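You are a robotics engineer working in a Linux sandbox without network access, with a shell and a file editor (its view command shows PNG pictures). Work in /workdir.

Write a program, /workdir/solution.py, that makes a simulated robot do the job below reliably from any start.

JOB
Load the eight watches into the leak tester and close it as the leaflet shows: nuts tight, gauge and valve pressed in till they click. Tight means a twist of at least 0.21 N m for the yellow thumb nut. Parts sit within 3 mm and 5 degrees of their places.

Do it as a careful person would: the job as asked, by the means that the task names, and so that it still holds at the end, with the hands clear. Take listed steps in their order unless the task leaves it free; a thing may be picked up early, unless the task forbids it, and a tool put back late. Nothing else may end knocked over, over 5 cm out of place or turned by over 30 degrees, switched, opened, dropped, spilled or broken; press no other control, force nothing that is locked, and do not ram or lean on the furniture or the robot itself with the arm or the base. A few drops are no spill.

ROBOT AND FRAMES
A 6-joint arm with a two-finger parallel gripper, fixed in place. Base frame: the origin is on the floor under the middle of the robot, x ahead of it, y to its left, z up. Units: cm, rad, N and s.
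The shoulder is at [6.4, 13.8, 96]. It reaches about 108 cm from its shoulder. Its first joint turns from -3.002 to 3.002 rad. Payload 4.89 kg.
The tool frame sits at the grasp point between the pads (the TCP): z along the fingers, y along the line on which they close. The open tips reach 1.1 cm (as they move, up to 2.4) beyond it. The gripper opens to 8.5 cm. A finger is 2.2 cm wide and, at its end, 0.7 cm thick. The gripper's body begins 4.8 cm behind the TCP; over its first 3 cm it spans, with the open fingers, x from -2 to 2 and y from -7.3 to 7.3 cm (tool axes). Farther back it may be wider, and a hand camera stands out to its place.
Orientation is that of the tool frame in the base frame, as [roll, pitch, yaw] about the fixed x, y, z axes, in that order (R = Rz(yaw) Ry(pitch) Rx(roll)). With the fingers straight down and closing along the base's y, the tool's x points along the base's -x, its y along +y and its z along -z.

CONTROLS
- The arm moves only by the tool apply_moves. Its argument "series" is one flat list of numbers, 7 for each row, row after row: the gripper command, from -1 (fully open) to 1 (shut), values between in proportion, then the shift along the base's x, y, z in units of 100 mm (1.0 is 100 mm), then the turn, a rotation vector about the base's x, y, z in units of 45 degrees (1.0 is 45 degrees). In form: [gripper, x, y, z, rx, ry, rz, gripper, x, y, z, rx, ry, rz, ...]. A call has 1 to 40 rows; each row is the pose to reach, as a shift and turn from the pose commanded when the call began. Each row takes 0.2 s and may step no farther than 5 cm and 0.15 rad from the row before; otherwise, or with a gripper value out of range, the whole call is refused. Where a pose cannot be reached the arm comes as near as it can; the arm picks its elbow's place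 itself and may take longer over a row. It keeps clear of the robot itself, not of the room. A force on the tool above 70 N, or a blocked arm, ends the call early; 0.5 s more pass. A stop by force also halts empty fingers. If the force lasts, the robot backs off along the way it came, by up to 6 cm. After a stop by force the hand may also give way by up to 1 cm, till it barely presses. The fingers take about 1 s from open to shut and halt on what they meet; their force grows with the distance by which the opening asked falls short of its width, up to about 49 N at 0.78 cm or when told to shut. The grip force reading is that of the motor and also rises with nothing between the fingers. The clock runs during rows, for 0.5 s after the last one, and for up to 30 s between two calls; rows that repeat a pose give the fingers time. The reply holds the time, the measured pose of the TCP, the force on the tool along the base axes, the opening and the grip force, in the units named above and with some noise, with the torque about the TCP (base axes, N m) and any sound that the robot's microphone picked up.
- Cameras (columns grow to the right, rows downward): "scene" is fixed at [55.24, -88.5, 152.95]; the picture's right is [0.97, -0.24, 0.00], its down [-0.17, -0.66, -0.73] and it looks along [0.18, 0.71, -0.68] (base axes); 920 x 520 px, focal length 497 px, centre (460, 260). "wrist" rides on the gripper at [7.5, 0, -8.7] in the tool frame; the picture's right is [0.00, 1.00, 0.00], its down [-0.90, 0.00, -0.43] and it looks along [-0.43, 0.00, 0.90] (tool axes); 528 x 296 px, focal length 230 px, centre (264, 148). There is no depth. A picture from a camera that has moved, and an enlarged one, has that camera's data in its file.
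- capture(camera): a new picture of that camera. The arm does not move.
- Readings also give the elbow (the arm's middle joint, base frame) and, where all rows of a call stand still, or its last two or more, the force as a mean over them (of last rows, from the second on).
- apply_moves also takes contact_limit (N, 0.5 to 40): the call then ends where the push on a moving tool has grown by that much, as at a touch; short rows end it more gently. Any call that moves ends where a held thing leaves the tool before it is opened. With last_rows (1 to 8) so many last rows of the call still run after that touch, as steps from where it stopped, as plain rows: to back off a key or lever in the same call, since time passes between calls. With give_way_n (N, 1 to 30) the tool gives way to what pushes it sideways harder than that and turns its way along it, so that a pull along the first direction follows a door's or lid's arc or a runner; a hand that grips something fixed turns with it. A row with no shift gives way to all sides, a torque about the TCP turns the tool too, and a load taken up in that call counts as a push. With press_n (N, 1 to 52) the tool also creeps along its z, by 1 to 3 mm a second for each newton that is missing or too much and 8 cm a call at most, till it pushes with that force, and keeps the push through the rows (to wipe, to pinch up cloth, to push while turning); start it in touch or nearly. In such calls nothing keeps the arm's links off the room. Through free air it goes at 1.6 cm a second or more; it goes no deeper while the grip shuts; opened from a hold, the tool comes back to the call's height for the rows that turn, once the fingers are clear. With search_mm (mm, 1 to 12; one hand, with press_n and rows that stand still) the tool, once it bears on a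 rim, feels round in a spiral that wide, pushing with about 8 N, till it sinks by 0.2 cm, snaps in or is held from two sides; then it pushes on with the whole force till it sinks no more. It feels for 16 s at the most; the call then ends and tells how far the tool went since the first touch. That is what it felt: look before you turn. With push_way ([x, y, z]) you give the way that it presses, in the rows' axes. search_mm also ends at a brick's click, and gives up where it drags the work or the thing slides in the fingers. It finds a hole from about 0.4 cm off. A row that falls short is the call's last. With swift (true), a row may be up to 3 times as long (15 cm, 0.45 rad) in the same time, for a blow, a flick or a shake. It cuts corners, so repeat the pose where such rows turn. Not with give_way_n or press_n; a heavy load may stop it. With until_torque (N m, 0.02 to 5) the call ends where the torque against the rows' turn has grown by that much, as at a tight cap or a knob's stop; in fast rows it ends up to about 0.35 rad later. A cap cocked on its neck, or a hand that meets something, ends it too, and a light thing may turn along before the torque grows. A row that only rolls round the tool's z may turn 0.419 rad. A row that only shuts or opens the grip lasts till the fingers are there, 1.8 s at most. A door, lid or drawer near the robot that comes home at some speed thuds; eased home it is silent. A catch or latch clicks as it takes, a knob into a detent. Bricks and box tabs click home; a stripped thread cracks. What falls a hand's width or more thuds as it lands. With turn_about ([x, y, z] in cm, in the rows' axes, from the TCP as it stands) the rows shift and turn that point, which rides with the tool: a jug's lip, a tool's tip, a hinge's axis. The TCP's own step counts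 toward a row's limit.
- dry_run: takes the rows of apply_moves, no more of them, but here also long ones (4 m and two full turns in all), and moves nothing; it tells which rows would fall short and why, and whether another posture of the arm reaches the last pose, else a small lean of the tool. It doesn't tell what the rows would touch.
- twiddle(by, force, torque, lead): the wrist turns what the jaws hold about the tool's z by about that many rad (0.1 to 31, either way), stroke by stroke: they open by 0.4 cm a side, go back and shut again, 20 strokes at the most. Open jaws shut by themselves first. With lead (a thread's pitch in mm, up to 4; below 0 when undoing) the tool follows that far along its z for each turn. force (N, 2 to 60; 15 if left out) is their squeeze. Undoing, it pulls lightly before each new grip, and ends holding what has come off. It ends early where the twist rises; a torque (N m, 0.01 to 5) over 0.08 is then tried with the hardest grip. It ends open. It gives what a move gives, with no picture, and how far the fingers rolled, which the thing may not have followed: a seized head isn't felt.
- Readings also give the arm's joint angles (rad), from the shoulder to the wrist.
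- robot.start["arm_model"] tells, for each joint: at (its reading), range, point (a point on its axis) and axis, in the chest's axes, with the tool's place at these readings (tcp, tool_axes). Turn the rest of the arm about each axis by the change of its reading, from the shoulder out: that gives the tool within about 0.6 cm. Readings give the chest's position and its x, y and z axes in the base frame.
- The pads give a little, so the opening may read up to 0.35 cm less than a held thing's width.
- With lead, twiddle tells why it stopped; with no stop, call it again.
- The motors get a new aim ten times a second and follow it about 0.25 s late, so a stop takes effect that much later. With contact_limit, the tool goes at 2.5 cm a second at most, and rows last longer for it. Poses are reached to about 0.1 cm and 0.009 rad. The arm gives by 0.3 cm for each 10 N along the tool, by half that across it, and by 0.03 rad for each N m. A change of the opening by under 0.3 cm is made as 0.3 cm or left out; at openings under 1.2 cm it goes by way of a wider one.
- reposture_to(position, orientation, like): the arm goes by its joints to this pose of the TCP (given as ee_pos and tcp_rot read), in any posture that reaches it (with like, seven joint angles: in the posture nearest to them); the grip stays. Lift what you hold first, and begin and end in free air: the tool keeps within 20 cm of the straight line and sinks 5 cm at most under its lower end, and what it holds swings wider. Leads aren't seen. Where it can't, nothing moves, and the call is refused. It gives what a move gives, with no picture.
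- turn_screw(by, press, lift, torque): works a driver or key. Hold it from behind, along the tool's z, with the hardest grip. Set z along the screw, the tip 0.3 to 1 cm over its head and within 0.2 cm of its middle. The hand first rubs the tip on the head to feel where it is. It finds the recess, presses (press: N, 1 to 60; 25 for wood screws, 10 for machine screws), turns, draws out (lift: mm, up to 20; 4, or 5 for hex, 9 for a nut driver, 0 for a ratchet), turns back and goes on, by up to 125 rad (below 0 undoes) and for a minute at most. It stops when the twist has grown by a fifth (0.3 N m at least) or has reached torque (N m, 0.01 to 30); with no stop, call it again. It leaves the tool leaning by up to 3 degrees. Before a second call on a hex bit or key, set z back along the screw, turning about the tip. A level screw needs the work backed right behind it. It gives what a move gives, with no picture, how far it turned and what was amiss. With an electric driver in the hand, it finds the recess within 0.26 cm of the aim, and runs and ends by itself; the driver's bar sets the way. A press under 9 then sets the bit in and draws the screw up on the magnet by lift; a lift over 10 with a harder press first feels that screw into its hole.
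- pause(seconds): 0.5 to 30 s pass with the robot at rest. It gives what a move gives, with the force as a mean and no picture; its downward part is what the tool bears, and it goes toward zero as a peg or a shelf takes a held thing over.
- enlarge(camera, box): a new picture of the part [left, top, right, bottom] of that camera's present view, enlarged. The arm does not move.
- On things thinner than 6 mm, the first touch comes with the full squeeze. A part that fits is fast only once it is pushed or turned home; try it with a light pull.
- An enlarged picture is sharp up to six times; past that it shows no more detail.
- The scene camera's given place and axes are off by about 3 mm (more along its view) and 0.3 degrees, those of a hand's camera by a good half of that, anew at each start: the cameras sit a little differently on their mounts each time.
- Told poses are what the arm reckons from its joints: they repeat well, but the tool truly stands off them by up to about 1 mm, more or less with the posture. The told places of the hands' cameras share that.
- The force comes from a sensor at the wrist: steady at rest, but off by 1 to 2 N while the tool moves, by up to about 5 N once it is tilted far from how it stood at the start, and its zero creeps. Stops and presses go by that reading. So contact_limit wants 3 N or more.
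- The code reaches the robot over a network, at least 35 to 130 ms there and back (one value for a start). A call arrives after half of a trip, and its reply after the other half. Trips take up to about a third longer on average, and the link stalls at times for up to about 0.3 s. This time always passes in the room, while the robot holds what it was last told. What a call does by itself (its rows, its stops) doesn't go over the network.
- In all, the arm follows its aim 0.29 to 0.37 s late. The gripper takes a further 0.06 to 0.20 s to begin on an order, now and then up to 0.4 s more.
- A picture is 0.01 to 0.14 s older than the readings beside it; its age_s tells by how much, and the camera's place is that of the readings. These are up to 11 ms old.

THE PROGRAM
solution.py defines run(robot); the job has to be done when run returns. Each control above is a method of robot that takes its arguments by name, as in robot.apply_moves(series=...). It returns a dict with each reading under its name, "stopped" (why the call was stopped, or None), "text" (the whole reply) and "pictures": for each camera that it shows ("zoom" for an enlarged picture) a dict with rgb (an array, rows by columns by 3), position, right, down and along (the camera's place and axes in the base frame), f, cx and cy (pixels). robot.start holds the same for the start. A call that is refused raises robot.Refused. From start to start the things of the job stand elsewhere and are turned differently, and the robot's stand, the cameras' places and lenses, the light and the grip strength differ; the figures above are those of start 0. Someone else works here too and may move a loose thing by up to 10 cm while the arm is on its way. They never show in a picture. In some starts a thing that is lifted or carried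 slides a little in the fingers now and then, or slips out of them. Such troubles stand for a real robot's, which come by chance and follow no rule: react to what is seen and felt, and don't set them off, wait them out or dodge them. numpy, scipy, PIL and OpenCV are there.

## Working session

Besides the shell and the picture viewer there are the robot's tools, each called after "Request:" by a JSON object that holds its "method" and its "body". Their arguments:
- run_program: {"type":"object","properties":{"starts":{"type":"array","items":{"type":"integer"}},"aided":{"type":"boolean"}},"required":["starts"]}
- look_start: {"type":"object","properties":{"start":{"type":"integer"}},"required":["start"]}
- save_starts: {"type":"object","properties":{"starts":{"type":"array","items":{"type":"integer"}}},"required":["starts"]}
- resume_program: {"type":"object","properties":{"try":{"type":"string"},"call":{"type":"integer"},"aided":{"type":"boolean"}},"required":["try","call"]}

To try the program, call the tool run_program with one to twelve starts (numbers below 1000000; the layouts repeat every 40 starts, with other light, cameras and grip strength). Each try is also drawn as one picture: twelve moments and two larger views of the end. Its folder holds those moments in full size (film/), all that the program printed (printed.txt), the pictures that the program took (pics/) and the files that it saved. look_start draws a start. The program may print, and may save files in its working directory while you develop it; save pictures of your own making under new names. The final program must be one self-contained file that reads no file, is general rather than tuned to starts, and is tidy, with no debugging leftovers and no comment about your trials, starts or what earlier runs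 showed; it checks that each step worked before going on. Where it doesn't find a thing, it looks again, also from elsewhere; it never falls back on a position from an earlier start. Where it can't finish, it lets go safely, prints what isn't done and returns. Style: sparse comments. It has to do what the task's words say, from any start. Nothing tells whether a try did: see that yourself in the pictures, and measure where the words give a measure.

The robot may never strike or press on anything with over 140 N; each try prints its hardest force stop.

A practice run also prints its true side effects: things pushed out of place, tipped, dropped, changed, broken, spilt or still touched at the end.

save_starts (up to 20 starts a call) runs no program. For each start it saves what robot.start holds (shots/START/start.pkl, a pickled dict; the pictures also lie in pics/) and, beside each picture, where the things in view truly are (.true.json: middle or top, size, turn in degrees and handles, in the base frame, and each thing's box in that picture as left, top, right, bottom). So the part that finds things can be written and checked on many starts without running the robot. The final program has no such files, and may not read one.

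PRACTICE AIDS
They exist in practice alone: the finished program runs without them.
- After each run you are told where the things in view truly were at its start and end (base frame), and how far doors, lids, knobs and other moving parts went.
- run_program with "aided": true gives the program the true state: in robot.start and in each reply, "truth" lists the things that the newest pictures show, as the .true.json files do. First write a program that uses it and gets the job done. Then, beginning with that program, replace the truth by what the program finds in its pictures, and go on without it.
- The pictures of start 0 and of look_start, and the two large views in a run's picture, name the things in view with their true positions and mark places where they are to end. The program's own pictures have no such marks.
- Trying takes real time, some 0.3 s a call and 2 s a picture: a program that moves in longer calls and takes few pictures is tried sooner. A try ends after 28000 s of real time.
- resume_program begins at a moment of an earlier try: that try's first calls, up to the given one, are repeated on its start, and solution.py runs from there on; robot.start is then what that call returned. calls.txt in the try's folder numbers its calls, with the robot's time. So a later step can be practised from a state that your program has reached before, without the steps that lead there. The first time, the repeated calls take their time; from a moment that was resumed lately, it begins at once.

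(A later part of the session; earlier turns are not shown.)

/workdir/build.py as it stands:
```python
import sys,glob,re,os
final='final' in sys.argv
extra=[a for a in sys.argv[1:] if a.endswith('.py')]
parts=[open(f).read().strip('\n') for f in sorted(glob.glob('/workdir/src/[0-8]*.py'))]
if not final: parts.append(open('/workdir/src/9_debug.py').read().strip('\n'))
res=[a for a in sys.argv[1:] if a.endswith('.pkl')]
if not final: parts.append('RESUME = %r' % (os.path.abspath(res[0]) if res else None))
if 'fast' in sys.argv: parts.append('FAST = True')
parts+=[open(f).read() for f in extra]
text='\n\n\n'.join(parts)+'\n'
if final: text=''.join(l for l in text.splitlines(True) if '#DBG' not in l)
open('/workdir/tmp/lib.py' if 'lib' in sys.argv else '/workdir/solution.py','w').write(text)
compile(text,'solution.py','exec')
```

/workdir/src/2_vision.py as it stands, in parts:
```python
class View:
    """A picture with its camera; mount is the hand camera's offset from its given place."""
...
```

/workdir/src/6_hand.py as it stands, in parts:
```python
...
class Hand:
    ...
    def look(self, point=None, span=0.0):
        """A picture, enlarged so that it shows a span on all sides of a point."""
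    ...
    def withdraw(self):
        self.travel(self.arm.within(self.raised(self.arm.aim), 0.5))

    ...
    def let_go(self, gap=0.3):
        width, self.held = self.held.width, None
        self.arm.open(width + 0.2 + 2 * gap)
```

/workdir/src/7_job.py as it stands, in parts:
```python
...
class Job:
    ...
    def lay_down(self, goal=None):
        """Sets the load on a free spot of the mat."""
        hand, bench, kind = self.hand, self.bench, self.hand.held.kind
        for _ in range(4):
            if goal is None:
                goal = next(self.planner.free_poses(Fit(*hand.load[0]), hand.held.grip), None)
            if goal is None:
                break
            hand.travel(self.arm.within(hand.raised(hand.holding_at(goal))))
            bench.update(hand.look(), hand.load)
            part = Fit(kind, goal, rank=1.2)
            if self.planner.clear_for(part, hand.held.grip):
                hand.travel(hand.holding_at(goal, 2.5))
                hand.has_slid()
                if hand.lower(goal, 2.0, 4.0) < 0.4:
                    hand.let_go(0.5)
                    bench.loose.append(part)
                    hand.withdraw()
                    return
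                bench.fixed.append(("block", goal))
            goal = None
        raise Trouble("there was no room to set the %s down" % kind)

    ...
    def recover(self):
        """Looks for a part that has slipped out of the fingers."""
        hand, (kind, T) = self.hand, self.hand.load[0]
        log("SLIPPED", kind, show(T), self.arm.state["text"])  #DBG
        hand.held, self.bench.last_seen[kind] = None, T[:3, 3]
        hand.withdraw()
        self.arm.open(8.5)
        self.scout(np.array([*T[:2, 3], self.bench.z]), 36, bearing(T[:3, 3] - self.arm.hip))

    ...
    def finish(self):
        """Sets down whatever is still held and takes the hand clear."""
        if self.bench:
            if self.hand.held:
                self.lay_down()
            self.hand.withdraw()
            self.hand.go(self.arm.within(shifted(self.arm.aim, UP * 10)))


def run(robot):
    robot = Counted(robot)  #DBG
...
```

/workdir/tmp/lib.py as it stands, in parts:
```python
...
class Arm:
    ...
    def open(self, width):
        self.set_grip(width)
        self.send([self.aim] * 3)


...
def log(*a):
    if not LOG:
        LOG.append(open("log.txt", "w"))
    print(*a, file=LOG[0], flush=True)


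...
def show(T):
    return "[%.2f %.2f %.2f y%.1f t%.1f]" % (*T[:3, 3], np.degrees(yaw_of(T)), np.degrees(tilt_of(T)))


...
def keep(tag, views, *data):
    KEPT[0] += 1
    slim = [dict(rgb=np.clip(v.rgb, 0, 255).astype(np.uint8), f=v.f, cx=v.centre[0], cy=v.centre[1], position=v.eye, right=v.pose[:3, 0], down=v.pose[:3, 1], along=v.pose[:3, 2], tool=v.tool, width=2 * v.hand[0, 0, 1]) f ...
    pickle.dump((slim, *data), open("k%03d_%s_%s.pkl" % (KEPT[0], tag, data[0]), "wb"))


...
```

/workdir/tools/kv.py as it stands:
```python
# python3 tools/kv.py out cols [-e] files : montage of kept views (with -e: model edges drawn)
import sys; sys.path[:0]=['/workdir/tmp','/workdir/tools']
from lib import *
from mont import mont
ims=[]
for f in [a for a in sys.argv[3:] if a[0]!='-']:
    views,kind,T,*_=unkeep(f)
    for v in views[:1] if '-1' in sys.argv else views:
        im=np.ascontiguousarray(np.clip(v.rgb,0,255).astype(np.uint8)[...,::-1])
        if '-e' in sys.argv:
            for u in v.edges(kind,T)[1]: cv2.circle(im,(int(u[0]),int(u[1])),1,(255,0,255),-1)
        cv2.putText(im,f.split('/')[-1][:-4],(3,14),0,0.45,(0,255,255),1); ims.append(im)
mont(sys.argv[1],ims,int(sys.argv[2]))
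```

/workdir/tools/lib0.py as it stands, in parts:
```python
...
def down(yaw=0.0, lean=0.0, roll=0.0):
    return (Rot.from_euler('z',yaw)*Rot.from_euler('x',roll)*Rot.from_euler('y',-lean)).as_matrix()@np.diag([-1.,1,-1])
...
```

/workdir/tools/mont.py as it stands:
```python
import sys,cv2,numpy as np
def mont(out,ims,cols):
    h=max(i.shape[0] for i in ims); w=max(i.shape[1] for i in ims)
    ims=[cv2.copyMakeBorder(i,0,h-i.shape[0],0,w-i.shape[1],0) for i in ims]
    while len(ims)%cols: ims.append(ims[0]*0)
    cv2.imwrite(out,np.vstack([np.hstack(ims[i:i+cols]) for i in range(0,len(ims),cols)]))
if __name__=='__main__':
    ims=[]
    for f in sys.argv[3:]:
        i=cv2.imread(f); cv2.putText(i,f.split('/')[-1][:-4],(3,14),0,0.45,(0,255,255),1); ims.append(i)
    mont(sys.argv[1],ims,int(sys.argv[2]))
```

View /workdir/tmp/a.png

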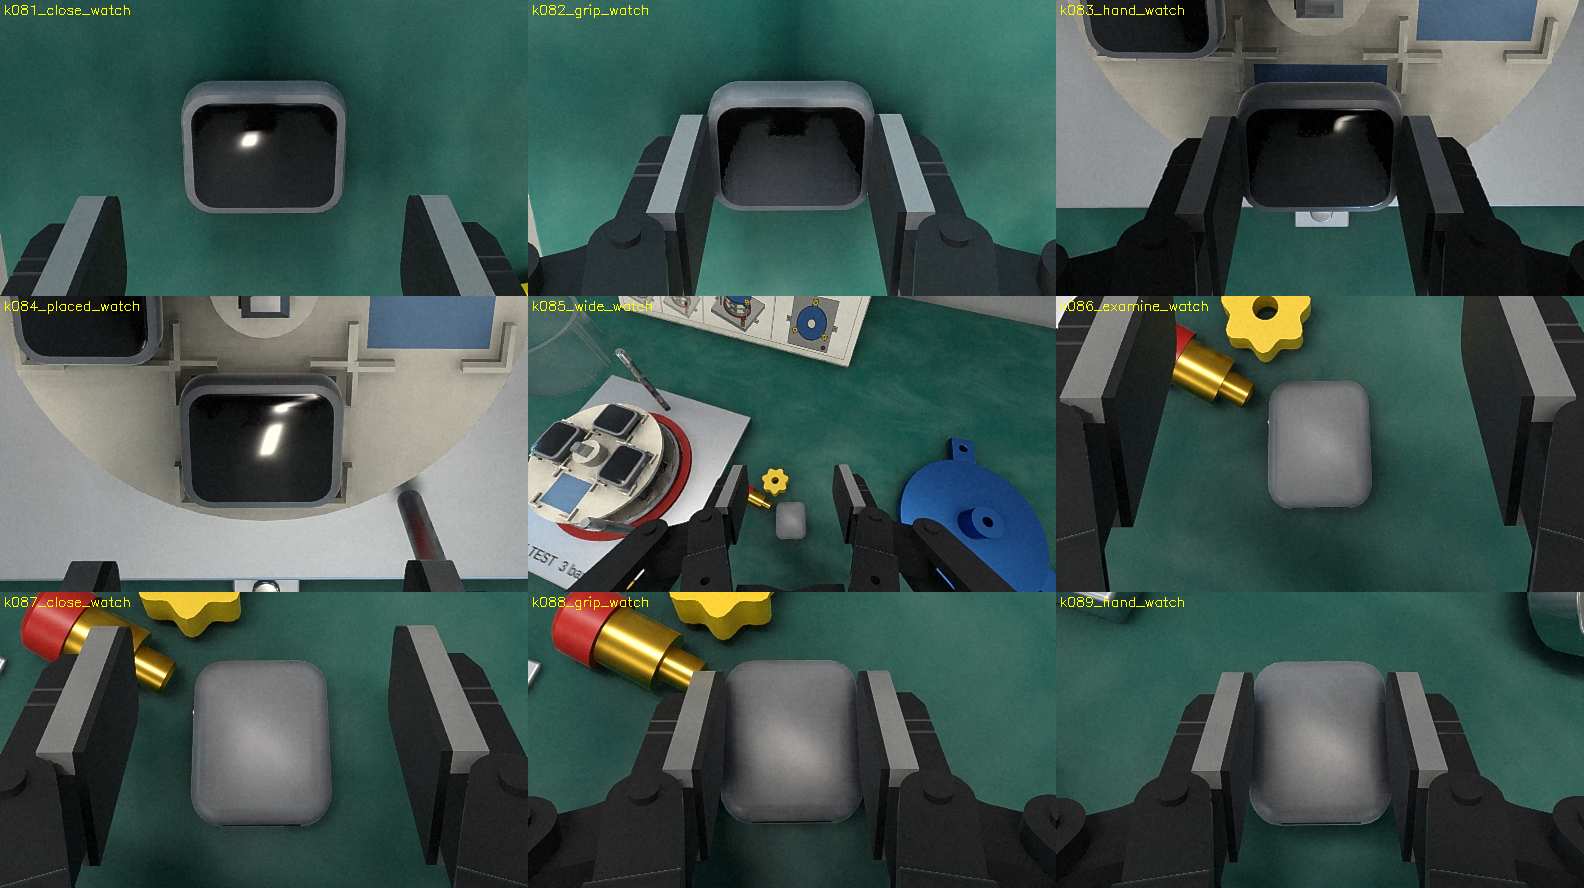

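```bash
cd /workdir
python3 - <<'E'
p='src/7_job.py'; s=open(p).read()
s=s.replace('''            if self.hand.held:
                self.lay_down()
            self.hand.withdraw()
''','''            if self.hand.held:
                try:
                    self.lay_down()
                except Trouble:
                    self.hand.let_go()
            self.hand.withdraw()
''')
s=s.replace('''log("SLIPPED", kind, show(T), self.arm.state["text"])''','''log("SLIPPED", kind, show(T), self.arm.state["time"], extra(self.arm.state))''')
s=s.replace('''        hand.withdraw()
        self.arm.open(8.5)
''','''        hand.withdraw()
        self.arm.open(8.5)
        keep("slip", [hand.look(), View(self.robot.capture(camera="scene")["pictures"]["scene"])], kind, T)  #DBG
''')
open(p,'w').write(s)
E
python3 build.py fast; cat shots/2/pics/000_scene.true.json | head -c 600
```

```text
{"time_s": 0.0, "things": [{"name": "red sealing ring", "centre": [76.9, 48.9, 75.5], "size": [15.5, 15.5, 0.5], "yaw": -4.0, "tilt": 0, "foot_top_z": [75.3, 75.8], "box": [205, 329, 305, 399]}, {"name": "clear pressure barrel", "centre": [81.0, 28.2, 77.5], "size": [14.9, 14.9, 7.0], "yaw": 169.0, "tilt": 0, "foot_top_z": [74.0, 81.0], "box": [295, 246, 382, 326]}, {"name": "blue pressure lid", "centre": [80.1, -23.0, 75.7], "size": [19.7, 18.1, 3.5], "yaw": -104.0, "tilt": 0, "foot_top_z": [74.0, 77.5], "box": [487, 181, 565, 224]}, {"name": "carousel disc", "centre": [58.9, 52.2, 74.8], "si
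```

Request:
{"method": "run_program", "body": {"starts": [5,6,7,8,9,10,11,12,13,14,17,19]}}

```text
start 5: the program ran to its end; ended at 720 s after 469 calls; force stops 0; side effects: none; picture: runs/015_start5/film.png
truly, at the start (base frame, cm): red sealing ring middle [87.1, 31.7, 75.5], turned 7.0 degrees; clear pressure barrel middle [91.3, 7.6, 77.5], turned 112.0 degrees; blue pressure lid middle [90.4, -36.6, 75.7], turned -14.0 degrees; carousel disc middle [67.4, 25.0, 74.8], turned -108.0 degrees; orange spacer middle [62.5, 10.4, 74.6], turned -21.0 degrees; sealed grey watch middle [63.3, -28.1, 74.5], turned -81.0 degrees; sealed grey watch middle [63.4, -35.4, 74.5], turned -113.0 degrees; sealed grey watch middle [62.4, -43.8, 74.5], turned -115.0 degrees; sealed grey watch middle [63.5, -53.1, 74.5], turned -80.0 degrees; carousel disc middle [73.1, 7.9, 74.8], turned 88.0 degrees; orange spacer middle [60.4, 5.7, 74.6], turned 175.0 degrees; sealed grey watch middle [71.5, -35.2, 74.5], turned 71.0 degrees; sealed grey watch middle [62.7, -9.6, 74.5], turned -37.0 degrees; sealed grey watch middle [70.1, -42.1, 74.5], turned -68.0 degrees; sealed grey watch middle [71.6, -53.3, 74.5], turned -61.0 degrees; yellow thumb nut middle [89.0, -53.6, 74.9], turned 52.0 degrees
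truly, at the end (base frame, cm): red sealing ring middle [81.0, -13.6, 75.8], turned -24.0 degrees; clear pressure barrel middle [81.0, -13.4, 79.6], turned 94.0 degrees; blue pressure lid middle [80.2, -12.1, 84.3], turned 30.0 degrees; carousel disc middle [81.0, -13.5, 77.6], turned -90.0 degrees; sealed grey watch middle [77.0, -13.5, 77.7], turned 180.0 degrees; sealed grey watch middle [81.0, -17.4, 80.5], turned -90.0 degrees; carousel disc middle [81.0, -13.6, 80.4], turned 90.0 degrees; sealed grey watch middle [77.1, -13.6, 80.5], turned -180.0 degrees; sealed grey watch middle [81.0, -17.4, 77.7], turned -90.0 degrees; yellow thumb nut middle [76.4, -5.5, 85.6], turned 78.0 degrees; yellow thumb nut middle [64.1, -48.4, 75.4], turned -144.0 degrees; pressure gauge middle [64.0, -34.0, 75.8], turned 62.0 degrees; red relief valve middle [71.3, -26.6, 74.9], turned -4.0 degrees; fitting holder middle [62.5, -19.5, 74.9], turned -90.0 degrees
Stopped: the nut could not be fitted. Not done: nuts, valve, gauge.

start 6: the program ran to its end; ended at 1466 s after 609 calls; force stops 0; side effects: none; picture: runs/015_start6/film.png
truly, at the start (base frame, cm): red sealing ring middle [86.9, 24.5, 75.5], turned 1.0 degrees; clear pressure barrel middle [81.0, 1.7, 77.5], turned 2.0 degrees; blue pressure lid middle [85.6, -48.7, 75.7], turned 92.0 degrees; carousel disc middle [65.5, 24.5, 74.8], turned -176.0 degrees; orange spacer middle [61.1, -7.7, 74.6], turned 6.0 degrees; sealed grey watch middle [53.4, -34.3, 74.5], turned 88.0 degrees; sealed grey watch middle [55.6, -44.1, 74.5], turned -109.0 degrees; sealed grey watch middle [58.4, -68.0, 74.5], turned -86.0 degrees; sealed grey watch middle [74.3, -63.0, 74.5], turned 74.0 degrees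; carousel disc middle [61.6, 4.9, 74.8], turned 69.0 degrees; orange spacer middle [58.6, -12.9, 74.6], turned -41.0 degrees; sealed grey watch middle [70.2, -33.7, 74.5], turned -106.0 degrees; sealed grey watch middle [63.4, -40.1, 74.5], turned -88.0 degrees; sealed grey watch middle [58.4, -62.0, 74.5], turned -173.0 degrees; sealed grey watch middle [70.3, -53.4, 74.5], turned -65.0 degrees; yellow thumb nut middle [65.6, -65.0, 74.9], turned -104.0 degrees
truly, at the end (base frame, cm): red sealing ring middle [76.0, -18.4, 75.8], turned -29.0 degrees; clear pressure barrel middle [81.0, 1.7, 77.5], turned 2.0 degrees; blue pressure lid middle [85.6, -48.7, 75.7], turned 92.0 degrees; carousel disc middle [76.0, -18.5, 77.6], turned -179.0 degrees; orange spacer middle [61.1, -7.7, 74.6], turned 6.0 degrees; sealed grey watch middle [53.4, -34.3, 74.5], turned 88.0 degrees; sealed grey watch middle [76.0, -22.4, 77.7], turned -89.0 degrees; sealed grey watch middle [76.0, -14.6, 77.8], turned -89.0 degrees; sealed grey watch middle [74.3, -63.0, 74.5], turned 74.0 degrees; carousel disc middle [61.6, 4.9, 74.8], turned 69.0 degrees; orange spacer middle [58.6, -12.9, 74.6], turned -41.0 degrees; sealed grey watch middle [84.1, -22.6, 76.5], turned -65.0 degrees; sealed grey watch middle [84.4, -34.8, 74.5], turned 52.0 degrees; sealed grey watch middle [72.1, -18.6, 77.8], turned -179.0 degrees; sealed grey watch middle [79.9, -18.5, 77.8], turned 1.0 degrees; yellow thumb nut middle [59.8, -52.9, 74.9], turned 38.0 degrees
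Stopped: the watch could not be fitted. Not done: lower watches, lower spacer, upper disc, upper watches, upper spacer, barrel, lid, nuts, valve, gauge.

start 7: the program ran to its end; ended at 773 s after 432 calls; force stops 0; side effects: none; picture: runs/015_start7/film.png
truly, at the start (base frame, cm): red sealing ring middle [84.9, 36.0, 75.5], turned -14.0 degrees; clear pressure barrel middle [83.7, 11.2, 77.5], turned 60.0 degrees; blue pressure lid middle [87.7, -37.4, 75.7], turned -86.0 degrees; carousel disc middle [61.0, 34.0, 74.8], turned -81.0 degrees; orange spacer middle [57.3, 1.8, 74.6], turned -100.0 degrees; sealed grey watch middle [62.3, -50.5, 74.5], turned 146.0 degrees; sealed grey watch middle [82.4, -52.1, 74.5], turned -139.0 degrees; sealed grey watch middle [56.6, -31.8, 74.5], turned 167.0 degrees; sealed grey watch middle [73.4, -45.2, 74.5], turned -171.0 degrees; carousel disc middle [62.9, 15.2, 74.8], turned -103.0 degrees; orange spacer middle [60.2, -3.9, 74.6], turned 104.0 degrees; sealed grey watch middle [61.8, -23.5, 74.5], turned -93.0 degrees; sealed grey watch middle [64.1, -38.6, 74.5], turned 133.0 degrees; sealed grey watch middle [73.1, -24.6, 74.5], turned -69.0 degrees; sealed grey watch middle [71.5, -39.0, 74.5], turned -76.0 degrees; yellow thumb nut middle [69.6, -60.6, 74.9], turned -170.0 degrees
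truly, at the end (base frame, cm): red sealing ring middle [76.0, -8.5, 75.8], turned -43.0 degrees; clear pressure barrel middle [76.0, -8.5, 79.6], turned 46.0 degrees; blue pressure lid middle [77.5, -8.5, 84.3], turned -90.0 degrees; carousel disc middle [76.0, -8.6, 80.4], turned -90.0 degrees; sealed grey watch middle [76.0, -12.4, 77.7], turned -90.0 degrees; carousel disc middle [76.0, -8.5, 77.6], turned -90.0 degrees; sealed grey watch middle [72.0, -8.5, 80.5], turned -180.0 degrees; sealed grey watch middle [72.0, -8.5, 77.7], turned 180.0 degrees; sealed grey watch middle [76.0, -12.4, 80.5], turned -90.0 degrees; yellow thumb nut middle [71.4, -0.5, 85.6], turned -128.0 degrees; yellow thumb nut middle [71.4, -16.5, 85.6], turned -26.0 degrees; yellow thumb nut middle [85.2, -8.5, 85.6], turned 0.0 degrees; pressure gauge middle [76.0, -8.5, 86.9], turned -172.0 degrees; red relief valve middle [66.2, -17.0, 77.9], turned 156.0 degrees; fitting holder middle [57.5, -14.5, 74.9], turned -90.0 degrees; leaflet middle [108.5, -2.3, 87.3], turned -97.0 degrees

start 8: the program ran to its end; ended at 438 s after 270 calls; force stops 0; side effects: none; picture: runs/015_start8/film.png
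truly, at the start (base frame, cm): red sealing ring middle [89.5, 31.3, 75.5], turned -6.0 degrees; clear pressure barrel middle [89.4, 7.1, 77.5], turned 55.0 degrees; blue pressure lid middle [86.6, -40.9, 75.7], turned 69.0 degrees; carousel disc middle [68.5, 32.5, 74.8], turned -100.0 degrees; orange spacer middle [62.8, -9.9, 74.6], turned 170.0 degrees; sealed grey watch middle [62.0, -35.0, 74.5], turned -67.0 degrees; sealed grey watch middle [65.8, -43.3, 74.5], turned -27.0 degrees; sealed grey watch middle [59.6, -43.6, 74.5], turned -171.0 degrees; sealed grey watch middle [61.1, -51.6, 74.5], turned -87.0 degrees; carousel disc middle [66.3, 11.3, 74.8], turned -58.0 degrees; orange spacer middle [63.7, -5.2, 74.6], turned 66.0 degrees; sealed grey watch middle [69.2, -34.3, 74.5], turned -93.0 degrees; sealed grey watch middle [66.8, -55.3, 74.5], turned -11.0 degrees; sealed grey watch middle [86.9, -60.1, 74.5], turned 37.0 degrees; sealed grey watch middle [69.3, -49.3, 74.5], turned -97.0 degrees; yellow thumb nut middle [61.2, -57.6, 74.9], turned 6.0 degrees
truly, at the end (base frame, cm): red sealing ring middle [81.0, -13.4, 75.8], turned -36.0 degrees; clear pressure barrel middle [89.4, 7.1, 77.5], turned 55.0 degrees; blue pressure lid middle [86.6, -40.9, 75.7], turned 69.0 degrees; carousel disc middle [81.0, -13.5, 77.6], turned -90.0 degrees; orange spacer middle [62.8, -9.9, 74.6], turned 170.0 degrees; sealed grey watch middle [62.0, -35.0, 74.5], turned -67.0 degrees; sealed grey watch middle [77.1, -13.5, 80.5], turned -180.0 degrees; sealed grey watch middle [61.1, -51.6, 74.5], turned -87.0 degrees; carousel disc middle [81.0, -13.5, 80.4], turned -90.0 degrees; sealed grey watch middle [77.1, -13.5, 77.7], turned -180.0 degrees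; sealed grey watch middle [86.9, -60.1, 74.5], turned 37.0 degrees; sealed grey watch middle [81.0, -17.3, 77.8], turned -90.0 degrees; yellow thumb nut middle [61.2, -57.6, 74.9], turned 6.0 degrees; yellow thumb nut middle [68.7, -68.2, 74.9], turned 10.0 degrees; yellow thumb nut middle [73.8, -61.4, 74.9], turned -65.0 degrees; pressure gauge middle [59.4, -33.0, 75.8], turned 139.0 degrees
Stopped: the watch could not be fitted. Not done: upper watches, upper spacer, barrel, lid, nuts, valve, gauge.

start 9: the program ran to its end; ended at 528 s after 320 calls; force stops 0; side effects: none; picture: runs/015_start9/film.png
truly, at the start (base frame, cm): red sealing ring middle [86.9, 23.3, 75.5], turned 17.0 degrees; clear pressure barrel middle [85.5, 4.2, 77.5], turned 87.0 degrees; blue pressure lid middle [86.0, -40.1, 75.7], turned 166.0 degrees; carousel disc middle [66.7, 22.4, 74.8], turned -36.0 degrees; orange spacer middle [67.1, -11.8, 74.6], turned -64.0 degrees; sealed grey watch middle [65.5, -33.8, 74.5], turned -107.0 degrees; sealed grey watch middle [62.5, -40.8, 74.5], turned -132.0 degrees; sealed grey watch middle [79.7, -56.1, 74.5], turned -105.0 degrees; sealed grey watch middle [87.3, -57.9, 74.5], turned -177.0 degrees; carousel disc middle [68.3, 2.0, 74.8], turned -91.0 degrees; orange spacer middle [60.6, -14.0, 74.6], turned 36.0 degrees; sealed grey watch middle [67.4, -20.7, 74.5], turned 1.0 degrees; sealed grey watch middle [69.7, -44.0, 74.5], turned -73.0 degrees; sealed grey watch middle [64.6, -72.8, 74.5], turned -121.0 degrees; sealed grey watch middle [69.6, -59.8, 74.5], turned -73.0 degrees; yellow thumb nut middle [61.5, -58.5, 74.9], turned 91.0 degrees
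truly, at the end (base frame, cm): red sealing ring middle [81.0, -18.4, 75.8], turned -8.0 degrees; clear pressure barrel middle [85.5, 4.2, 77.5], turned 87.0 degrees; blue pressure lid middle [86.1, -40.1, 75.7], turned 166.0 degrees; carousel disc middle [81.0, -18.5, 77.6], turned 0.0 degrees; sealed grey watch middle [76.0, -33.3, 75.6], turned -95.0 degrees; sealed grey watch middle [85.0, -18.6, 80.5], turned 0.0 degrees; sealed grey watch middle [81.0, -14.7, 80.5], turned 90.0 degrees; carousel disc middle [81.1, -18.6, 80.4], turned -90.0 degrees; orange spacer middle [60.6, -14.0, 74.6], turned 36.0 degrees; sealed grey watch middle [77.2, -18.6, 80.5], turned 180.0 degrees; yellow thumb nut middle [61.5, -58.5, 74.9], turned 91.0 degrees; yellow thumb nut middle [85.2, -66.9, 74.9], turned -106.0 degrees; yellow thumb nut middle [70.7, -53.5, 74.9], turned 98.0 degrees; pressure gauge middle [61.2, -46.1, 75.8], turned -163.0 degrees; red relief valve middle [57.0, -23.1, 74.9], turned -125.0 degrees; fitting holder middle [62.5, -24.5, 74.9], turned -90.0 degrees
Stopped: no watch could be found or reached. Not done: upper watches, upper spacer, barrel, lid, nuts, valve, gauge.

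start 10: the program ran to its end; ended at 228 s after 136 calls; force stops 0; side effects: none; picture: runs/015_start10/film.png
truly, at the start (base frame, cm): red sealing ring middle [86.5, 33.7, 75.5], turned 15.0 degrees; clear pressure barrel middle [88.3, 11.3, 77.5], turned -100.0 degrees; blue pressure lid middle [81.1, -38.9, 75.7], turned 172.0 degrees; carousel disc middle [62.7, 40.1, 74.8], turned 134.0 degrees; orange spacer middle [57.8, 3.6, 74.6], turned 163.0 degrees; sealed grey watch middle [81.4, -23.5, 74.5], turned 114.0 degrees; sealed grey watch middle [57.1, -24.1, 74.5], turned -126.0 degrees; sealed grey watch middle [54.9, -39.1, 74.5], turned -81.0 degrees; sealed grey watch middle [53.5, -45.2, 74.5], turned 61.0 degrees; carousel disc middle [63.4, 16.8, 74.8], turned -91.0 degrees; orange spacer middle [55.4, -2.5, 74.6], turned 6.0 degrees; sealed grey watch middle [64.4, -25.3, 74.5], turned -82.0 degrees; sealed grey watch middle [54.4, -52.2, 74.5], turned -49.0 degrees; sealed grey watch middle [62.2, -38.5, 74.5], turned -170.0 degrees; sealed grey watch middle [62.9, -44.9, 74.5], turned -87.0 degrees; yellow thumb nut middle [69.8, -56.4, 74.9], turned 33.0 degrees
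truly, at the end (base frame, cm): red sealing ring middle [86.4, 33.0, 75.5], turned 15.0 degrees; clear pressure barrel middle [88.3, 11.3, 77.5], turned -100.0 degrees; blue pressure lid middle [81.1, -38.9, 75.7], turned 172.0 degrees; sealed grey watch middle [81.4, -23.5, 74.5], turned 114.0 degrees; sealed grey watch middle [57.1, -24.1, 74.5], turned -126.0 degrees; sealed grey watch middle [54.9, -39.1, 74.5], turned -81.0 degrees; sealed grey watch middle [53.5, -45.2, 74.5], turned 61.0 degrees; orange spacer middle [55.4, -2.5, 74.6], turned 6.0 degrees; sealed grey watch middle [64.4, -25.3, 74.5], turned -82.0 degrees; sealed grey watch middle [54.4, -52.2, 74.5], turned -49.0 degrees; sealed grey watch middle [62.2, -38.5, 74.5], turned -170.0 degrees; sealed grey watch middle [62.9, -44.9, 74.5], turned -87.0 degrees; yellow thumb nut middle [69.8, -56.4, 74.9], turned 33.0 degrees; yellow thumb nut middle [83.1, -53.0, 74.9], turned -77.0 degrees; yellow thumb nut middle [66.2, -63.5, 74.9], turned -159.0 degrees; pressure gauge middle [65.1, -31.5, 75.8], turned 109.0 degrees
Stopped: no ring could be found or reached. Not done: ring, lower disc, lower watches, lower spacer, upper disc, upper watches, upper spacer, barrel, lid, nuts, valve, gauge.

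start 11: the program ran to its end; ended at 454 s after 272 calls; force stops 0; side effects: none; picture: runs/015_start11/film.png
truly, at the start (base frame, cm): red sealing ring middle [77.1, 21.9, 75.5], turned 1.0 degrees; clear pressure barrel middle [87.3, -2.1, 77.5], turned 14.0 degrees; blue pressure lid middle [85.5, -50.2, 75.7], turned 163.0 degrees; carousel disc middle [59.7, 25.7, 74.8], turned 2.0 degrees; orange spacer middle [59.6, -19.0, 74.6], turned 104.0 degrees; sealed grey watch middle [54.5, -40.1, 74.5], turned -62.0 degrees; sealed grey watch middle [59.1, -47.4, 74.5], turned -99.0 degrees; sealed grey watch middle [58.1, -56.4, 74.5], turned 26.0 degrees; sealed grey watch middle [56.9, -78.7, 74.5], turned 70.0 degrees; carousel disc middle [65.3, -1.6, 74.8], turned -112.0 degrees; orange spacer middle [54.4, -17.9, 74.6], turned -34.0 degrees; sealed grey watch middle [63.8, -38.9, 74.5], turned 35.0 degrees; sealed grey watch middle [67.6, -46.2, 74.5], turned -135.0 degrees; sealed grey watch middle [69.3, -52.3, 74.5], turned -80.0 degrees; sealed grey watch middle [75.6, -65.9, 74.5], turned -127.0 degrees; yellow thumb nut middle [66.6, -60.9, 74.9], turned 172.0 degrees
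truly, at the end (base frame, cm): red sealing ring middle [75.9, -23.4, 75.8], turned -43.0 degrees; clear pressure barrel middle [87.3, -2.1, 77.5], turned 14.0 degrees; blue pressure lid middle [85.5, -50.2, 75.7], turned 163.0 degrees; carousel disc middle [76.0, -23.5, 77.6], turned 0.0 degrees; sealed grey watch middle [59.1, -47.3, 74.5], turned -100.0 degrees; sealed grey watch middle [56.9, -78.7, 74.5], turned 70.0 degrees; orange spacer middle [54.4, -17.9, 74.6], turned -34.0 degrees; sealed grey watch middle [75.6, -65.9, 74.5], turned -127.0 degrees; yellow thumb nut middle [66.6, -60.9, 74.9], turned 172.0 degrees; yellow thumb nut middle [69.3, -66.9, 74.9], turned -99.0 degrees; yellow thumb nut middle [60.9, -67.9, 74.9], turned 80.0 degrees; pressure gauge middle [56.1, -48.6, 75.5], turned 6.0 degrees; red relief valve middle [52.6, -58.6, 74.9], turned -123.0 degrees; fitting holder middle [57.5, -29.5, 74.9], turned -90.0 degrees
Stopped: the watch could not be fitted. Not done: upper watches, upper spacer, barrel, lid, nuts, valve, gauge.

start 12: the program ran to its end; ended at 511 s after 313 calls; force stops 0; side effects: none; picture: runs/015_start12/film.png
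truly, at the start (base frame, cm): red sealing ring middle [88.7, 38.4, 75.5], turned -1.0 degrees; clear pressure barrel middle [91.2, 18.6, 77.5], turned -73.0 degrees; blue pressure lid middle [88.5, -33.8, 75.7], turned 19.0 degrees; carousel disc middle [65.1, 48.7, 74.8], turned 77.0 degrees; orange spacer middle [65.5, 30.8, 74.6], turned -30.0 degrees; sealed grey watch middle [61.9, -20.3, 74.5], turned -98.0 degrees; sealed grey watch middle [60.7, -27.8, 74.5], turned -109.0 degrees; sealed grey watch middle [61.5, -35.9, 74.5], turned -102.0 degrees; sealed grey watch middle [64.4, -46.3, 74.5], turned 130.0 degrees; carousel disc middle [72.0, 19.8, 74.8], turned -180.0 degrees; orange spacer middle [61.3, 2.2, 74.6], turned -53.0 degrees; sealed grey watch middle [69.2, -18.5, 74.5], turned -94.0 degrees; sealed grey watch middle [70.1, -25.5, 74.5], turned -81.0 degrees; sealed grey watch middle [68.3, -34.1, 74.5], turned -84.0 degrees; sealed grey watch middle [72.0, -41.3, 74.5], turned -120.0 degrees; yellow thumb nut middle [67.0, -60.3, 74.9], turned 172.0 degrees
truly, at the end (base frame, cm): red sealing ring middle [81.0, -3.4, 75.8], turned -43.0 degrees; clear pressure barrel middle [91.2, 18.6, 77.5], turned -73.0 degrees; blue pressure lid middle [88.5, -33.8, 75.7], turned 19.0 degrees; carousel disc middle [81.1, -3.4, 80.4], turned 90.0 degrees; sealed grey watch middle [81.0, 0.4, 77.7], turned 90.0 degrees; sealed grey watch middle [81.0, -7.3, 80.5], turned -90.0 degrees; sealed grey watch middle [77.1, -3.4, 80.5], turned 180.0 degrees; carousel disc middle [81.0, -3.5, 77.6], turned 180.0 degrees; orange spacer middle [61.3, 2.2, 74.6], turned -53.0 degrees; sealed grey watch middle [80.9, -7.3, 77.7], turned -90.0 degrees; sealed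 grey watch middle [76.0, -22.7, 74.5], turned -105.0 degrees; sealed grey watch middle [84.9, -3.4, 80.5], turned 0.0 degrees; sealed grey watch middle [77.1, -3.5, 77.8], turned 180.0 degrees; yellow thumb nut middle [67.0, -60.3, 74.9], turned 172.0 degrees; yellow thumb nut middle [78.8, -49.9, 74.9], turned 129.0 degrees; yellow thumb nut middle [62.5, -53.9, 74.9], turned 153.0 degrees
Stopped: the watch could not be fitted. Not done: upper watches, upper spacer, barrel, lid, nuts, valve, gauge.

start 13: the program ran to its end; ended at 679 s after 418 calls; force stops 0; side effects: none; picture: runs/015_start13/film.png
truly, at the start (base frame, cm): red sealing ring middle [78.5, 27.0, 75.5], turned 1.0 degrees; clear pressure barrel middle [78.5, 3.7, 77.5], turned 0.0 degrees; blue pressure lid middle [87.4, -47.8, 75.7], turned -178.0 degrees; carousel disc middle [60.7, 24.8, 74.8], turned -100.0 degrees; orange spacer middle [57.1, -7.9, 74.6], turned 125.0 degrees; sealed grey watch middle [57.7, -37.4, 74.5], turned -15.0 degrees; sealed grey watch middle [78.4, -68.2, 74.5], turned -21.0 degrees; sealed grey watch middle [56.5, -43.4, 74.5], turned -178.0 degrees; sealed grey watch middle [61.9, -63.2, 74.5], turned -16.0 degrees; carousel disc middle [60.5, 5.9, 74.8], turned -55.0 degrees; orange spacer middle [57.9, -14.8, 74.6], turned 119.0 degrees; sealed grey watch middle [71.9, -44.9, 74.5], turned 73.0 degrees; sealed grey watch middle [64.0, -42.7, 74.5], turned -82.0 degrees; sealed grey watch middle [68.5, -31.9, 74.5], turned 78.0 degrees; sealed grey watch middle [68.8, -56.3, 74.5], turned -120.0 degrees; yellow thumb nut middle [56.1, -61.3, 74.9], turned 96.0 degrees
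truly, at the end (base frame, cm): red sealing ring middle [76.0, -18.4, 75.8], turned -28.0 degrees; clear pressure barrel middle [76.0, -18.5, 79.6], turned -14.0 degrees; blue pressure lid middle [75.2, -19.9, 84.3], turned 150.0 degrees; carousel disc middle [76.0, -18.4, 77.6], turned -90.0 degrees; sealed grey watch middle [76.1, -14.7, 80.5], turned 90.0 degrees; carousel disc middle [76.1, -18.6, 80.4], turned -91.0 degrees; sealed grey watch middle [72.1, -18.4, 77.7], turned 180.0 degrees; sealed grey watch middle [76.1, -14.5, 77.7], turned 90.0 degrees; yellow thumb nut middle [71.4, -26.5, 85.6], turned 129.0 degrees; yellow thumb nut middle [85.2, -18.5, 85.6], turned -51.0 degrees; yellow thumb nut middle [71.4, -10.5, 85.6], turned -132.0 degrees; pressure gauge middle [76.0, -18.5, 86.9], turned 158.0 degrees; red relief valve middle [66.2, -27.0, 77.9], turned -74.0 degrees; fitting holder middle [57.5, -24.5, 74.9], turned -90.0 degrees; leaflet middle [102.4, -7.1, 87.3], turned -80.0 degrees

start 14: the program ran to its end; ended at 1246 s after 699 calls; force stops 0; side effects: none; picture: runs/015_start14/film.png
truly, at the start (base frame, cm): red sealing ring middle [78.9, 41.0, 75.5], turned 5.0 degrees; clear pressure barrel middle [78.2, 16.5, 77.5], turned -116.0 degrees; blue pressure lid middle [80.9, -26.7, 75.7], turned 81.0 degrees; carousel disc middle [60.5, 37.6, 74.8], turned -96.0 degrees; orange spacer middle [58.9, -17.6, 74.6], turned 88.0 degrees; sealed grey watch middle [50.5, -27.8, 74.5], turned -73.0 degrees; sealed grey watch middle [71.9, -60.4, 74.5], turned 14.0 degrees; sealed grey watch middle [56.9, -47.2, 74.5], turned -2.0 degrees; sealed grey watch middle [53.5, -37.1, 74.5], turned -96.0 degrees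; carousel disc middle [52.6, 19.7, 74.8], turned -88.0 degrees; orange spacer middle [51.7, 4.5, 74.6], turned 80.0 degrees; sealed grey watch middle [61.9, -30.8, 74.5], turned -107.0 degrees; sealed grey watch middle [51.3, -47.7, 74.5], turned -11.0 degrees; sealed grey watch middle [65.3, -23.6, 74.5], turned 139.0 degrees; sealed grey watch middle [66.5, -39.2, 74.5], turned -88.0 degrees; yellow thumb nut middle [72.5, -43.4, 74.9], turned 152.0 degrees
truly, at the end (base frame, cm): red sealing ring middle [71.1, -3.5, 75.8], turned -40.0 degrees; clear pressure barrel middle [71.0, -3.5, 79.6], turned -146.0 degrees; blue pressure lid middle [70.2, -4.9, 84.3], turned 150.0 degrees; carousel disc middle [71.1, -3.5, 77.6], turned -90.0 degrees; carousel disc middle [71.0, -3.5, 80.4], turned -91.0 degrees; yellow thumb nut middle [66.4, 4.5, 85.6], turned -154.0 degrees; yellow thumb nut middle [66.4, -11.5, 85.6], turned 154.0 degrees; yellow thumb nut middle [80.2, -3.5, 85.6], turned 154.0 degrees; pressure gauge middle [71.0, -3.5, 86.9], turned 93.0 degrees; red relief valve middle [61.2, -12.0, 77.9], turned 156.0 degrees; fitting holder middle [52.3, -8.9, 74.9], turned -93.0 degrees; leaflet middle [104.7, 1.5, 87.3], turned -91.0 degrees

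start 17: the program ran to its end; ended at 577 s after 362 calls; force stops 0; side effects: none; picture: runs/015_start17/film.png
truly, at the start (base frame, cm): red sealing ring middle [80.8, 28.9, 75.5], turned 7.0 degrees; clear pressure barrel middle [89.9, 8.4, 77.5], turned -104.0 degrees; blue pressure lid middle [86.5, -39.4, 75.7], turned 5.0 degrees; carousel disc middle [62.8, 29.5, 74.8], turned -83.0 degrees; orange spacer middle [57.5, -9.7, 74.6], turned 115.0 degrees; sealed grey watch middle [54.2, -28.8, 74.5], turned 14.0 degrees; sealed grey watch middle [60.5, -36.9, 74.5], turned -81.0 degrees; sealed grey watch middle [54.8, -39.5, 74.5], turned -84.0 degrees; sealed grey watch middle [62.0, -56.9, 74.5], turned -24.0 degrees; carousel disc middle [63.4, 8.8, 74.8], turned -87.0 degrees; orange spacer middle [62.8, -11.2, 74.6], turned 26.0 degrees; sealed grey watch middle [71.5, -29.8, 74.5], turned -33.0 degrees; sealed grey watch middle [82.7, -65.4, 74.5], turned -161.0 degrees; sealed grey watch middle [63.2, -43.1, 74.5], turned -97.0 degrees; sealed grey watch middle [70.6, -53.4, 74.5], turned -121.0 degrees; yellow thumb nut middle [70.3, -67.9, 74.9], turned 81.0 degrees
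truly, at the end (base frame, cm): red sealing ring middle [76.1, -13.5, 75.8], turned -23.0 degrees; clear pressure barrel middle [89.9, 8.4, 77.5], turned -104.0 degrees; blue pressure lid middle [86.5, -39.4, 75.7], turned 5.0 degrees; carousel disc middle [76.1, -13.5, 77.6], turned -90.0 degrees; sealed grey watch middle [72.2, -13.5, 80.5], turned -180.0 degrees; sealed grey watch middle [79.8, -13.6, 80.5], turned 0.0 degrees; sealed grey watch middle [66.7, 45.7, 74.5], turned 112.0 degrees; carousel disc middle [76.0, -13.6, 80.4], turned -90.0 degrees; orange spacer middle [62.8, -11.2, 74.6], turned 26.0 degrees; sealed grey watch middle [72.2, -13.4, 77.7], turned -180.0 degrees; sealed grey watch middle [75.9, -9.6, 80.5], turned 90.0 degrees; sealed grey watch middle [76.1, -9.6, 77.7], turned 90.0 degrees; yellow thumb nut middle [55.7, -64.5, 74.9], turned -127.0 degrees; yellow thumb nut middle [56.4, -53.6, 74.9], turned 83.0 degrees; red relief valve middle [61.8, -30.9, 74.9], turned 162.0 degrees; seal rest middle [80.8, 28.9, 74.6], turned 7.0 degrees
Stopped: there was no room to set the watch down. Not done: upper watches, upper spacer, barrel, lid, nuts, valve, gauge.

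start 19: the program ran to its end; ended at 228 s after 142 calls; force stops 0; side effects: none; picture: runs/015_start19/film.png
truly, at the start (base frame, cm): red sealing ring middle [89.1, -17.3, 75.5], turned -55.0 degrees; clear pressure barrel middle [75.0, -39.3, 77.5], turned 63.0 degrees; blue pressure lid middle [41.9, -70.5, 75.7], turned 104.0 degrees; carousel disc middle [72.6, -6.4, 74.8], turned -120.0 degrees; orange spacer middle [43.6, -27.0, 74.6], turned -73.0 degrees; sealed grey watch middle [22.2, -52.8, 74.5], turned -130.0 degrees; sealed grey watch middle [26.7, -58.7, 74.5], turned -48.0 degrees; sealed grey watch middle [19.0, -72.7, 74.5], turned 159.0 degrees; sealed grey watch middle [1.8, -67.3, 74.5], turned 118.0 degrees; carousel disc middle [60.8, -20.0, 74.8], turned -158.0 degrees; orange spacer middle [47.0, -23.5, 74.6], turned -120.0 degrees; sealed grey watch middle [33.0, -46.7, 74.5], turned -138.0 degrees; sealed grey watch middle [15.8, -65.8, 74.5], turned -131.0 degrees; sealed grey watch middle [32.2, -55.4, 74.5], turned 111.0 degrees; sealed grey watch middle [20.2, -61.3, 74.5], turned -156.0 degrees; yellow thumb nut middle [7.7, -71.7, 74.9], turned 8.0 degrees
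truly, at the end (base frame, cm): red sealing ring middle [89.4, -16.6, 75.5], turned -54.0 degrees; clear pressure barrel middle [75.0, -39.3, 77.5], turned 63.0 degrees; blue pressure lid middle [41.9, -70.5, 75.7], turned 104.0 degrees; carousel disc middle [72.6, -6.4, 74.8], turned -120.0 degrees; sealed grey watch middle [22.2, -52.8, 74.5], turned -130.0 degrees; sealed grey watch middle [26.7, -58.7, 74.5], turned -48.0 degrees; sealed grey watch middle [19.0, -72.7, 74.5], turned 159.0 degrees; sealed grey watch middle [1.8, -67.3, 74.5], turned 118.0 degrees; sealed grey watch middle [15.8, -65.8, 74.5], turned -131.0 degrees; sealed grey watch middle [32.2, -55.4, 74.5], turned 111.0 degrees; sealed grey watch middle [20.2, -61.3, 74.5], turned -156.0 degrees; yellow thumb nut middle [7.7, -71.7, 74.9], turned 8.0 degrees; yellow thumb nut middle [18.1, -86.6, 74.9], turned -156.0 degrees; yellow thumb nut middle [24.8, -79.8, 74.9], turned 96.0 degrees; red relief valve middle [25.5, -44.8, 74.9], turned 23.0 degrees
Stopped: no ring could be found or reached. Not done: ring, lower disc, lower watches, lower spacer, upper disc, upper watches, upper spacer, barrel, lid, nuts, valve, gauge.
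```

```bash
cd /workdir
for s in 5 6 7 8 9 10 11 12 13 14 17 19; do echo "#### $s"; grep -v "^  move" runs/015_start$s/log.txt | grep -E "SL|STUCK|FELT|SETB|SEARCH|not as" | sed -e 's/in hand //; s/| stopped.*//; s/joints allow[^|]*|//' | cut -c1-130 | head -9; done
```

```text
#### 5
STUCK disc 0.2779662954807236
disc[80.99 -13.47 82.77 y85.9 t0.2] s0.89 c1.00 n195 same 0.31 of 0.93 change [-0.00 -0.01 -0.20 y-4.3 t0.3] SLID
watch[84.89 -13.47 81.02 y0.0 t0.7] s0.96 c1.00 n94 same 0.29 of 0.97 change [-0.00 -0.00 -0.22 y0.1 t0.7] SLID
FELT 0.012097815057998673 [0.02 0.00 0.01 y4.6 t0.7]
SLIPPED nut [73.99 -52.04 87.34 y28.2 t0.1] 642.2 heard: thud
SEARCH nut
not as planned nut[63.73 -48.15 73.94 y38.0 t0.0] s0.36 c1.00 n105 False
SEARCH nut
not as planned nut[63.72 -48.16 73.95 y36.8 t0.0] s0.39 c1.00 n105 False
#### 6
SLIPPED watch [76.08 -22.36 78.56 y-90.1 t0.3] 182.5 
STUCK watch 1.1120110807321595
FELT 1.1219785577495571 [-0.04 -0.27 1.12 y0.1 t0.3]
STUCK watch 1.1219785577495571
FELT 1.1020155228691522 [-0.08 -0.35 1.10 y-0.2 t0.1]
STUCK watch 1.1020155228691522
SLIPPED watch [76.10 -22.29 83.08 y-89.6 t0.3] 265.4 
STUCK watch 1.0839431927216907
FELT 1.0835850026456058 [-0.12 -0.38 1.08 y-0.1 t0.3]
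#### 7
not as planned valve[68.23 -23.52 74.57 y23.5 t82.5] s0.44 c0.93 n100 False
#### 8
#### 9
SEARCH ring
ring[81.09 -18.58 77.60 y-29.8 t1.1] s0.77 c0.85 n111 same 0.19 of 0.85 change [0.10 -0.01 -0.23 y-0.1 t0.9] SLID
watch[81.04 -14.60 78.24 y89.7 t0.6] s0.88 c1.00 n104 same 0.14 of 0.88 change [-0.01 -0.01 -0.25 y-0.1 t0.3] SLID
SLIPPED watch [71.43 -27.14 87.29 y-161.3 t0.4] 258.0 heard: thud
watch[81.01 -14.62 81.06 y89.6 t0.7] s0.81 c1.00 n104 same 0.23 of 0.90 change [-0.01 -0.01 -0.21 y-0.4 t0.9] SLID
#### 10
SLIPPED ring [84.42 25.26 87.32 y-5.2 t0.3] 73.9 heard: thud
SEARCH ring
#### 11
SLIPPED watch [76.06 -19.55 80.48 y90.3 t0.1] 194.2 
#### 12
ring[81.05 -3.65 77.53 y-30.2 t0.9] s0.83 c0.90 n103 same 0.71 of 0.89 change [0.05 -0.08 -0.19 y0.0 t1.1] SLID
watch[81.02 0.40 78.20 y90.2 t0.6] s0.87 c1.00 n94 same 0.14 of 0.95 change [0.01 -0.00 -0.25 y0.1 t0.6] SLID
SLIPPED watch [73.71 -19.48 87.25 y-84.2 t0.1] 359.9 heard: thud
not as planned watch[76.03 -22.72 73.96 y75.3 t0.0] s0.40 c1.00 n104 False
not as planned watch[76.04 -22.69 73.98 y76.3 t0.0] s0.52 c1.00 n104 False
not as planned watch[76.03 -22.73 73.97 y75.5 t0.1] s0.39 c1.00 n104 False
not as planned watch[76.06 -22.67 73.98 y75.4 t0.0] s0.43 c1.00 n104 False
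not as planned watch[76.06 -22.67 73.98 y75.6 t0.0] s0.51 c1.00 n104 False
SEARCH watch
#### 13
#### 14
lid[71.04 -3.42 85.62 y120.2 t0.7] s0.38 c1.00 n213 same 0.23 of 0.93 change [-0.00 -0.05 -0.04 y0.5 t0.4] SLID
lid[71.10 -3.46 85.61 y121.3 t0.5] s0.39 c1.00 n214 same 0.33 of 0.93 change [-0.03 -0.06 -0.03 y1.1 t0.1] SLID
FELT 2.0154946934698756 [-0.22 -0.05 2.02 y0.1 t0.1]
STUCK lid 2.0154946934698756
lid[70.94 -3.50 85.89 y120.6 t0.2] s0.44 c1.00 n213 same 0.16 of 0.93 change [0.02 0.06 0.21 y0.5 t0.2] SLID
FELT 2.24820419472276 [-0.25 0.14 2.25 y-0.3 t0.2]
STUCK lid 2.24820419472276
FELT 2.0274659720900132 [-0.33 -0.02 2.03 y-0.5 t0.0]
STUCK lid 2.0274659720900132
#### 17
ring[75.99 -13.49 77.69 y-29.6 t1.0] s0.72 c0.89 n103 same 0.54 of 0.77 change [0.01 -0.05 -0.11 y-0.0 t0.9] SLID
SLIPPED watch [65.31 -47.69 87.29 y-40.4 t0.3] 165.0 heard: thud
not as planned watch[74.83 -41.45 73.96 y-2.2 t0.1] s0.54 c1.00 n104 False
not as planned watch[74.88 -41.43 73.98 y-2.5 t0.2] s0.46 c1.00 n104 False
not as planned watch[74.89 -41.48 73.97 y-3.5 t0.1] s0.38 c1.00 n102 False
watch[76.04 -17.42 81.38 y-87.2 t22.7] s0.66 c1.00 n94 same 0.35 of 0.74 change [0.05 0.03 0.15 y2.6 t22.3] SLID
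watch[72.06 -33.76 76.87 y-90.4 t30.4] s0.71 c1.00 n93 same 0.43 of 0.74 change [-0.22 0.08 0.41 y-3.3 t30.8] SLID
watch[69.96 -54.21 76.29 y-87.2 t0.9] s0.68 c1.00 n92 same 0.57 of 0.74 change [0.15 -0.04 -0.13 y0.1 t0.4] SLID
watch[63.93 -62.30 76.21 y-87.3 t1.8] s0.67 c1.00 n94 same 0.62 of 0.74 change [0.26 -0.06 -0.23 y-0.1 t1.3] SLID
#### 19
SLIPPED ring [88.57 -17.66 87.13 y-0.3 t0.3] 70.3 
SEARCH ring
```

```bash
cd /workdir && python3 tools/kv.py tmp/a.png 3 -1 $(ls runs/015_start{5,9,10,11,12,17,19}/k*slip*.pkl; ls runs/015_start6/k*slip*.pkl | head -2); for s in 8 11; do echo "### $s"; grep -v "^  move" runs/015_start$s/log.txt | tail -4 | cut -c1-200;  grep "^  move" runs/015_start$s/log.txt | tail -6 | cut -c1-170; done; grep -c SLIPPED runs/015_start*/log.txt | tr '\n' ' '; grep SLIPPED runs/015_start6/log.txt | cut -c1-70
```

```text
### 8
close watch[61.96 -34.98 74.00 y112.8 t0.4] s0.75 c1.00 n104 planned [61.98 -34.99 74.01 y112.8 t0.4]

plan watch[61.96 -34.98 74.00 y112.8 t0.4] s0.73 c1.00 n104 final tool [61.96 -35.00 76.79 y-67.2 t179.6] cost 0.56 0.8 goal [84.95 -13.48 80.00 y0.1 t0.0]
close watch[61.95 -34.98 74.00 y112.7 t0.5] s0.77 c1.00 n104 planned [61.96 -34.98 74.00 y112.8 t0.4]
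  move 3 {} [ 61.96 -34.99  89.7 ] [61.97, -34.99, 89.66] [-0.9, -0.2, 0.2] 5.44 None 
  move 4 {'contact_limit': 6.0} [ 61.96 -35.    80.29] [61.97, -34.99, 80.25] [-0.2, -0.8, 0.1] 5.44 None 
  move 1 {} [ 61.95 -35.01  79.79] [61.98, -35.01, 79.76] [-0.3, 0.0, 0.4] 5.44 None 
  move 7 {'contact_limit': 5.0} [ 61.95 -35.01  76.79] [62.0, -35.01, 79.47] [-0.2, -1.2, 0.0] 5.44 stopped in row 3: the force on the tool changed by as much as was aske
  move 5 {} [ 61.95 -35.01  89.72] [61.95, -35.02, 89.7] [0.2, -0.1, 0.0] 5.44 None 
  move 4 {} [ 61.95 -35.01  99.71] [61.94, -34.99, 99.71] [-0.2, 0.5, -0.3] 5.44 None 
### 11
plan watch[59.11 -47.36 74.03 y80.5 t0.2] s0.88 c1.00 n104 final tool [59.10 -47.36 76.82 y80.5 t179.8] cost 0.45 0.8 goal [72.14 -23.50 80.02 y-179.7 t0.1]
close watch[59.10 -47.39 74.04 y80.6 t0.2] s0.76 c1.00 n104 planned [59.11 -47.36 74.03 y80.5 t0.2]

plan watch[59.10 -47.39 74.04 y80.6 t0.2] s0.88 c1.00 n104 final tool [59.09 -47.38 76.83 y80.6 t179.8] cost 0.45 0.8 goal [72.14 -23.50 80.02 y-179.7 t0.1]
  move 4 {'contact_limit': 6.0} [ 59.11 -47.35  80.32] [59.1, -47.34, 80.29] [-0.2, -0.4, 0.0] 5.48 None 
  move 1 {} [ 59.09 -47.38  79.83] [59.12, -47.34, 79.86] [-0.3, -0.4, 0.4] 5.48 None 
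  move 7 {'contact_limit': 5.0} [ 59.09 -47.38  76.83] [59.08, -47.3, 79.3] [-0.5, 0.1, 0.4] 5.48 stopped in row 3: the force on the tool changed by as much as was aske 
  move 5 {} [ 59.09 -47.38  89.73] [59.14, -47.36, 89.81] [-0.3, -0.5, -0.1] 5.48 None 
  move 3 {} [ 59.1  -47.37  89.75] [59.15, -47.36, 89.8] [-0.4, -0.5, -0.1] 5.48 None 
  move 4 {} [ 59.12 -47.37  99.77] [59.1, -47.41, 99.76] [-0.3, 0.0, -0.3] 5.48 None 
runs/015_start10/log.txt:1 runs/015_start11/log.txt:1 runs/015_start12/log.txt:1 runs/015_start13/log.txt:0 runs/015_start14/log.txt:0 runs/015_start17/log.txt:1 runs/015_start19/log.txt:1 runs/015_start5/log.txt:1 runs/015_start6/log.txt:3 runs/015_start7/log.txt:0 runs/015_start8/log.txt:0 runs/015_start9/log.txt:1 SLIPPED watch [76.08 -22.36 78.56 y-90.1 t0.3] 182.5 
SLIPPED watch [76.10 -22.29 83.08 y-89.6 t0.3] 265.4 
SLIPPED watch [71.07 -33.50 87.16 y-65.1 t0.1] 1449.7 heard: thud
```

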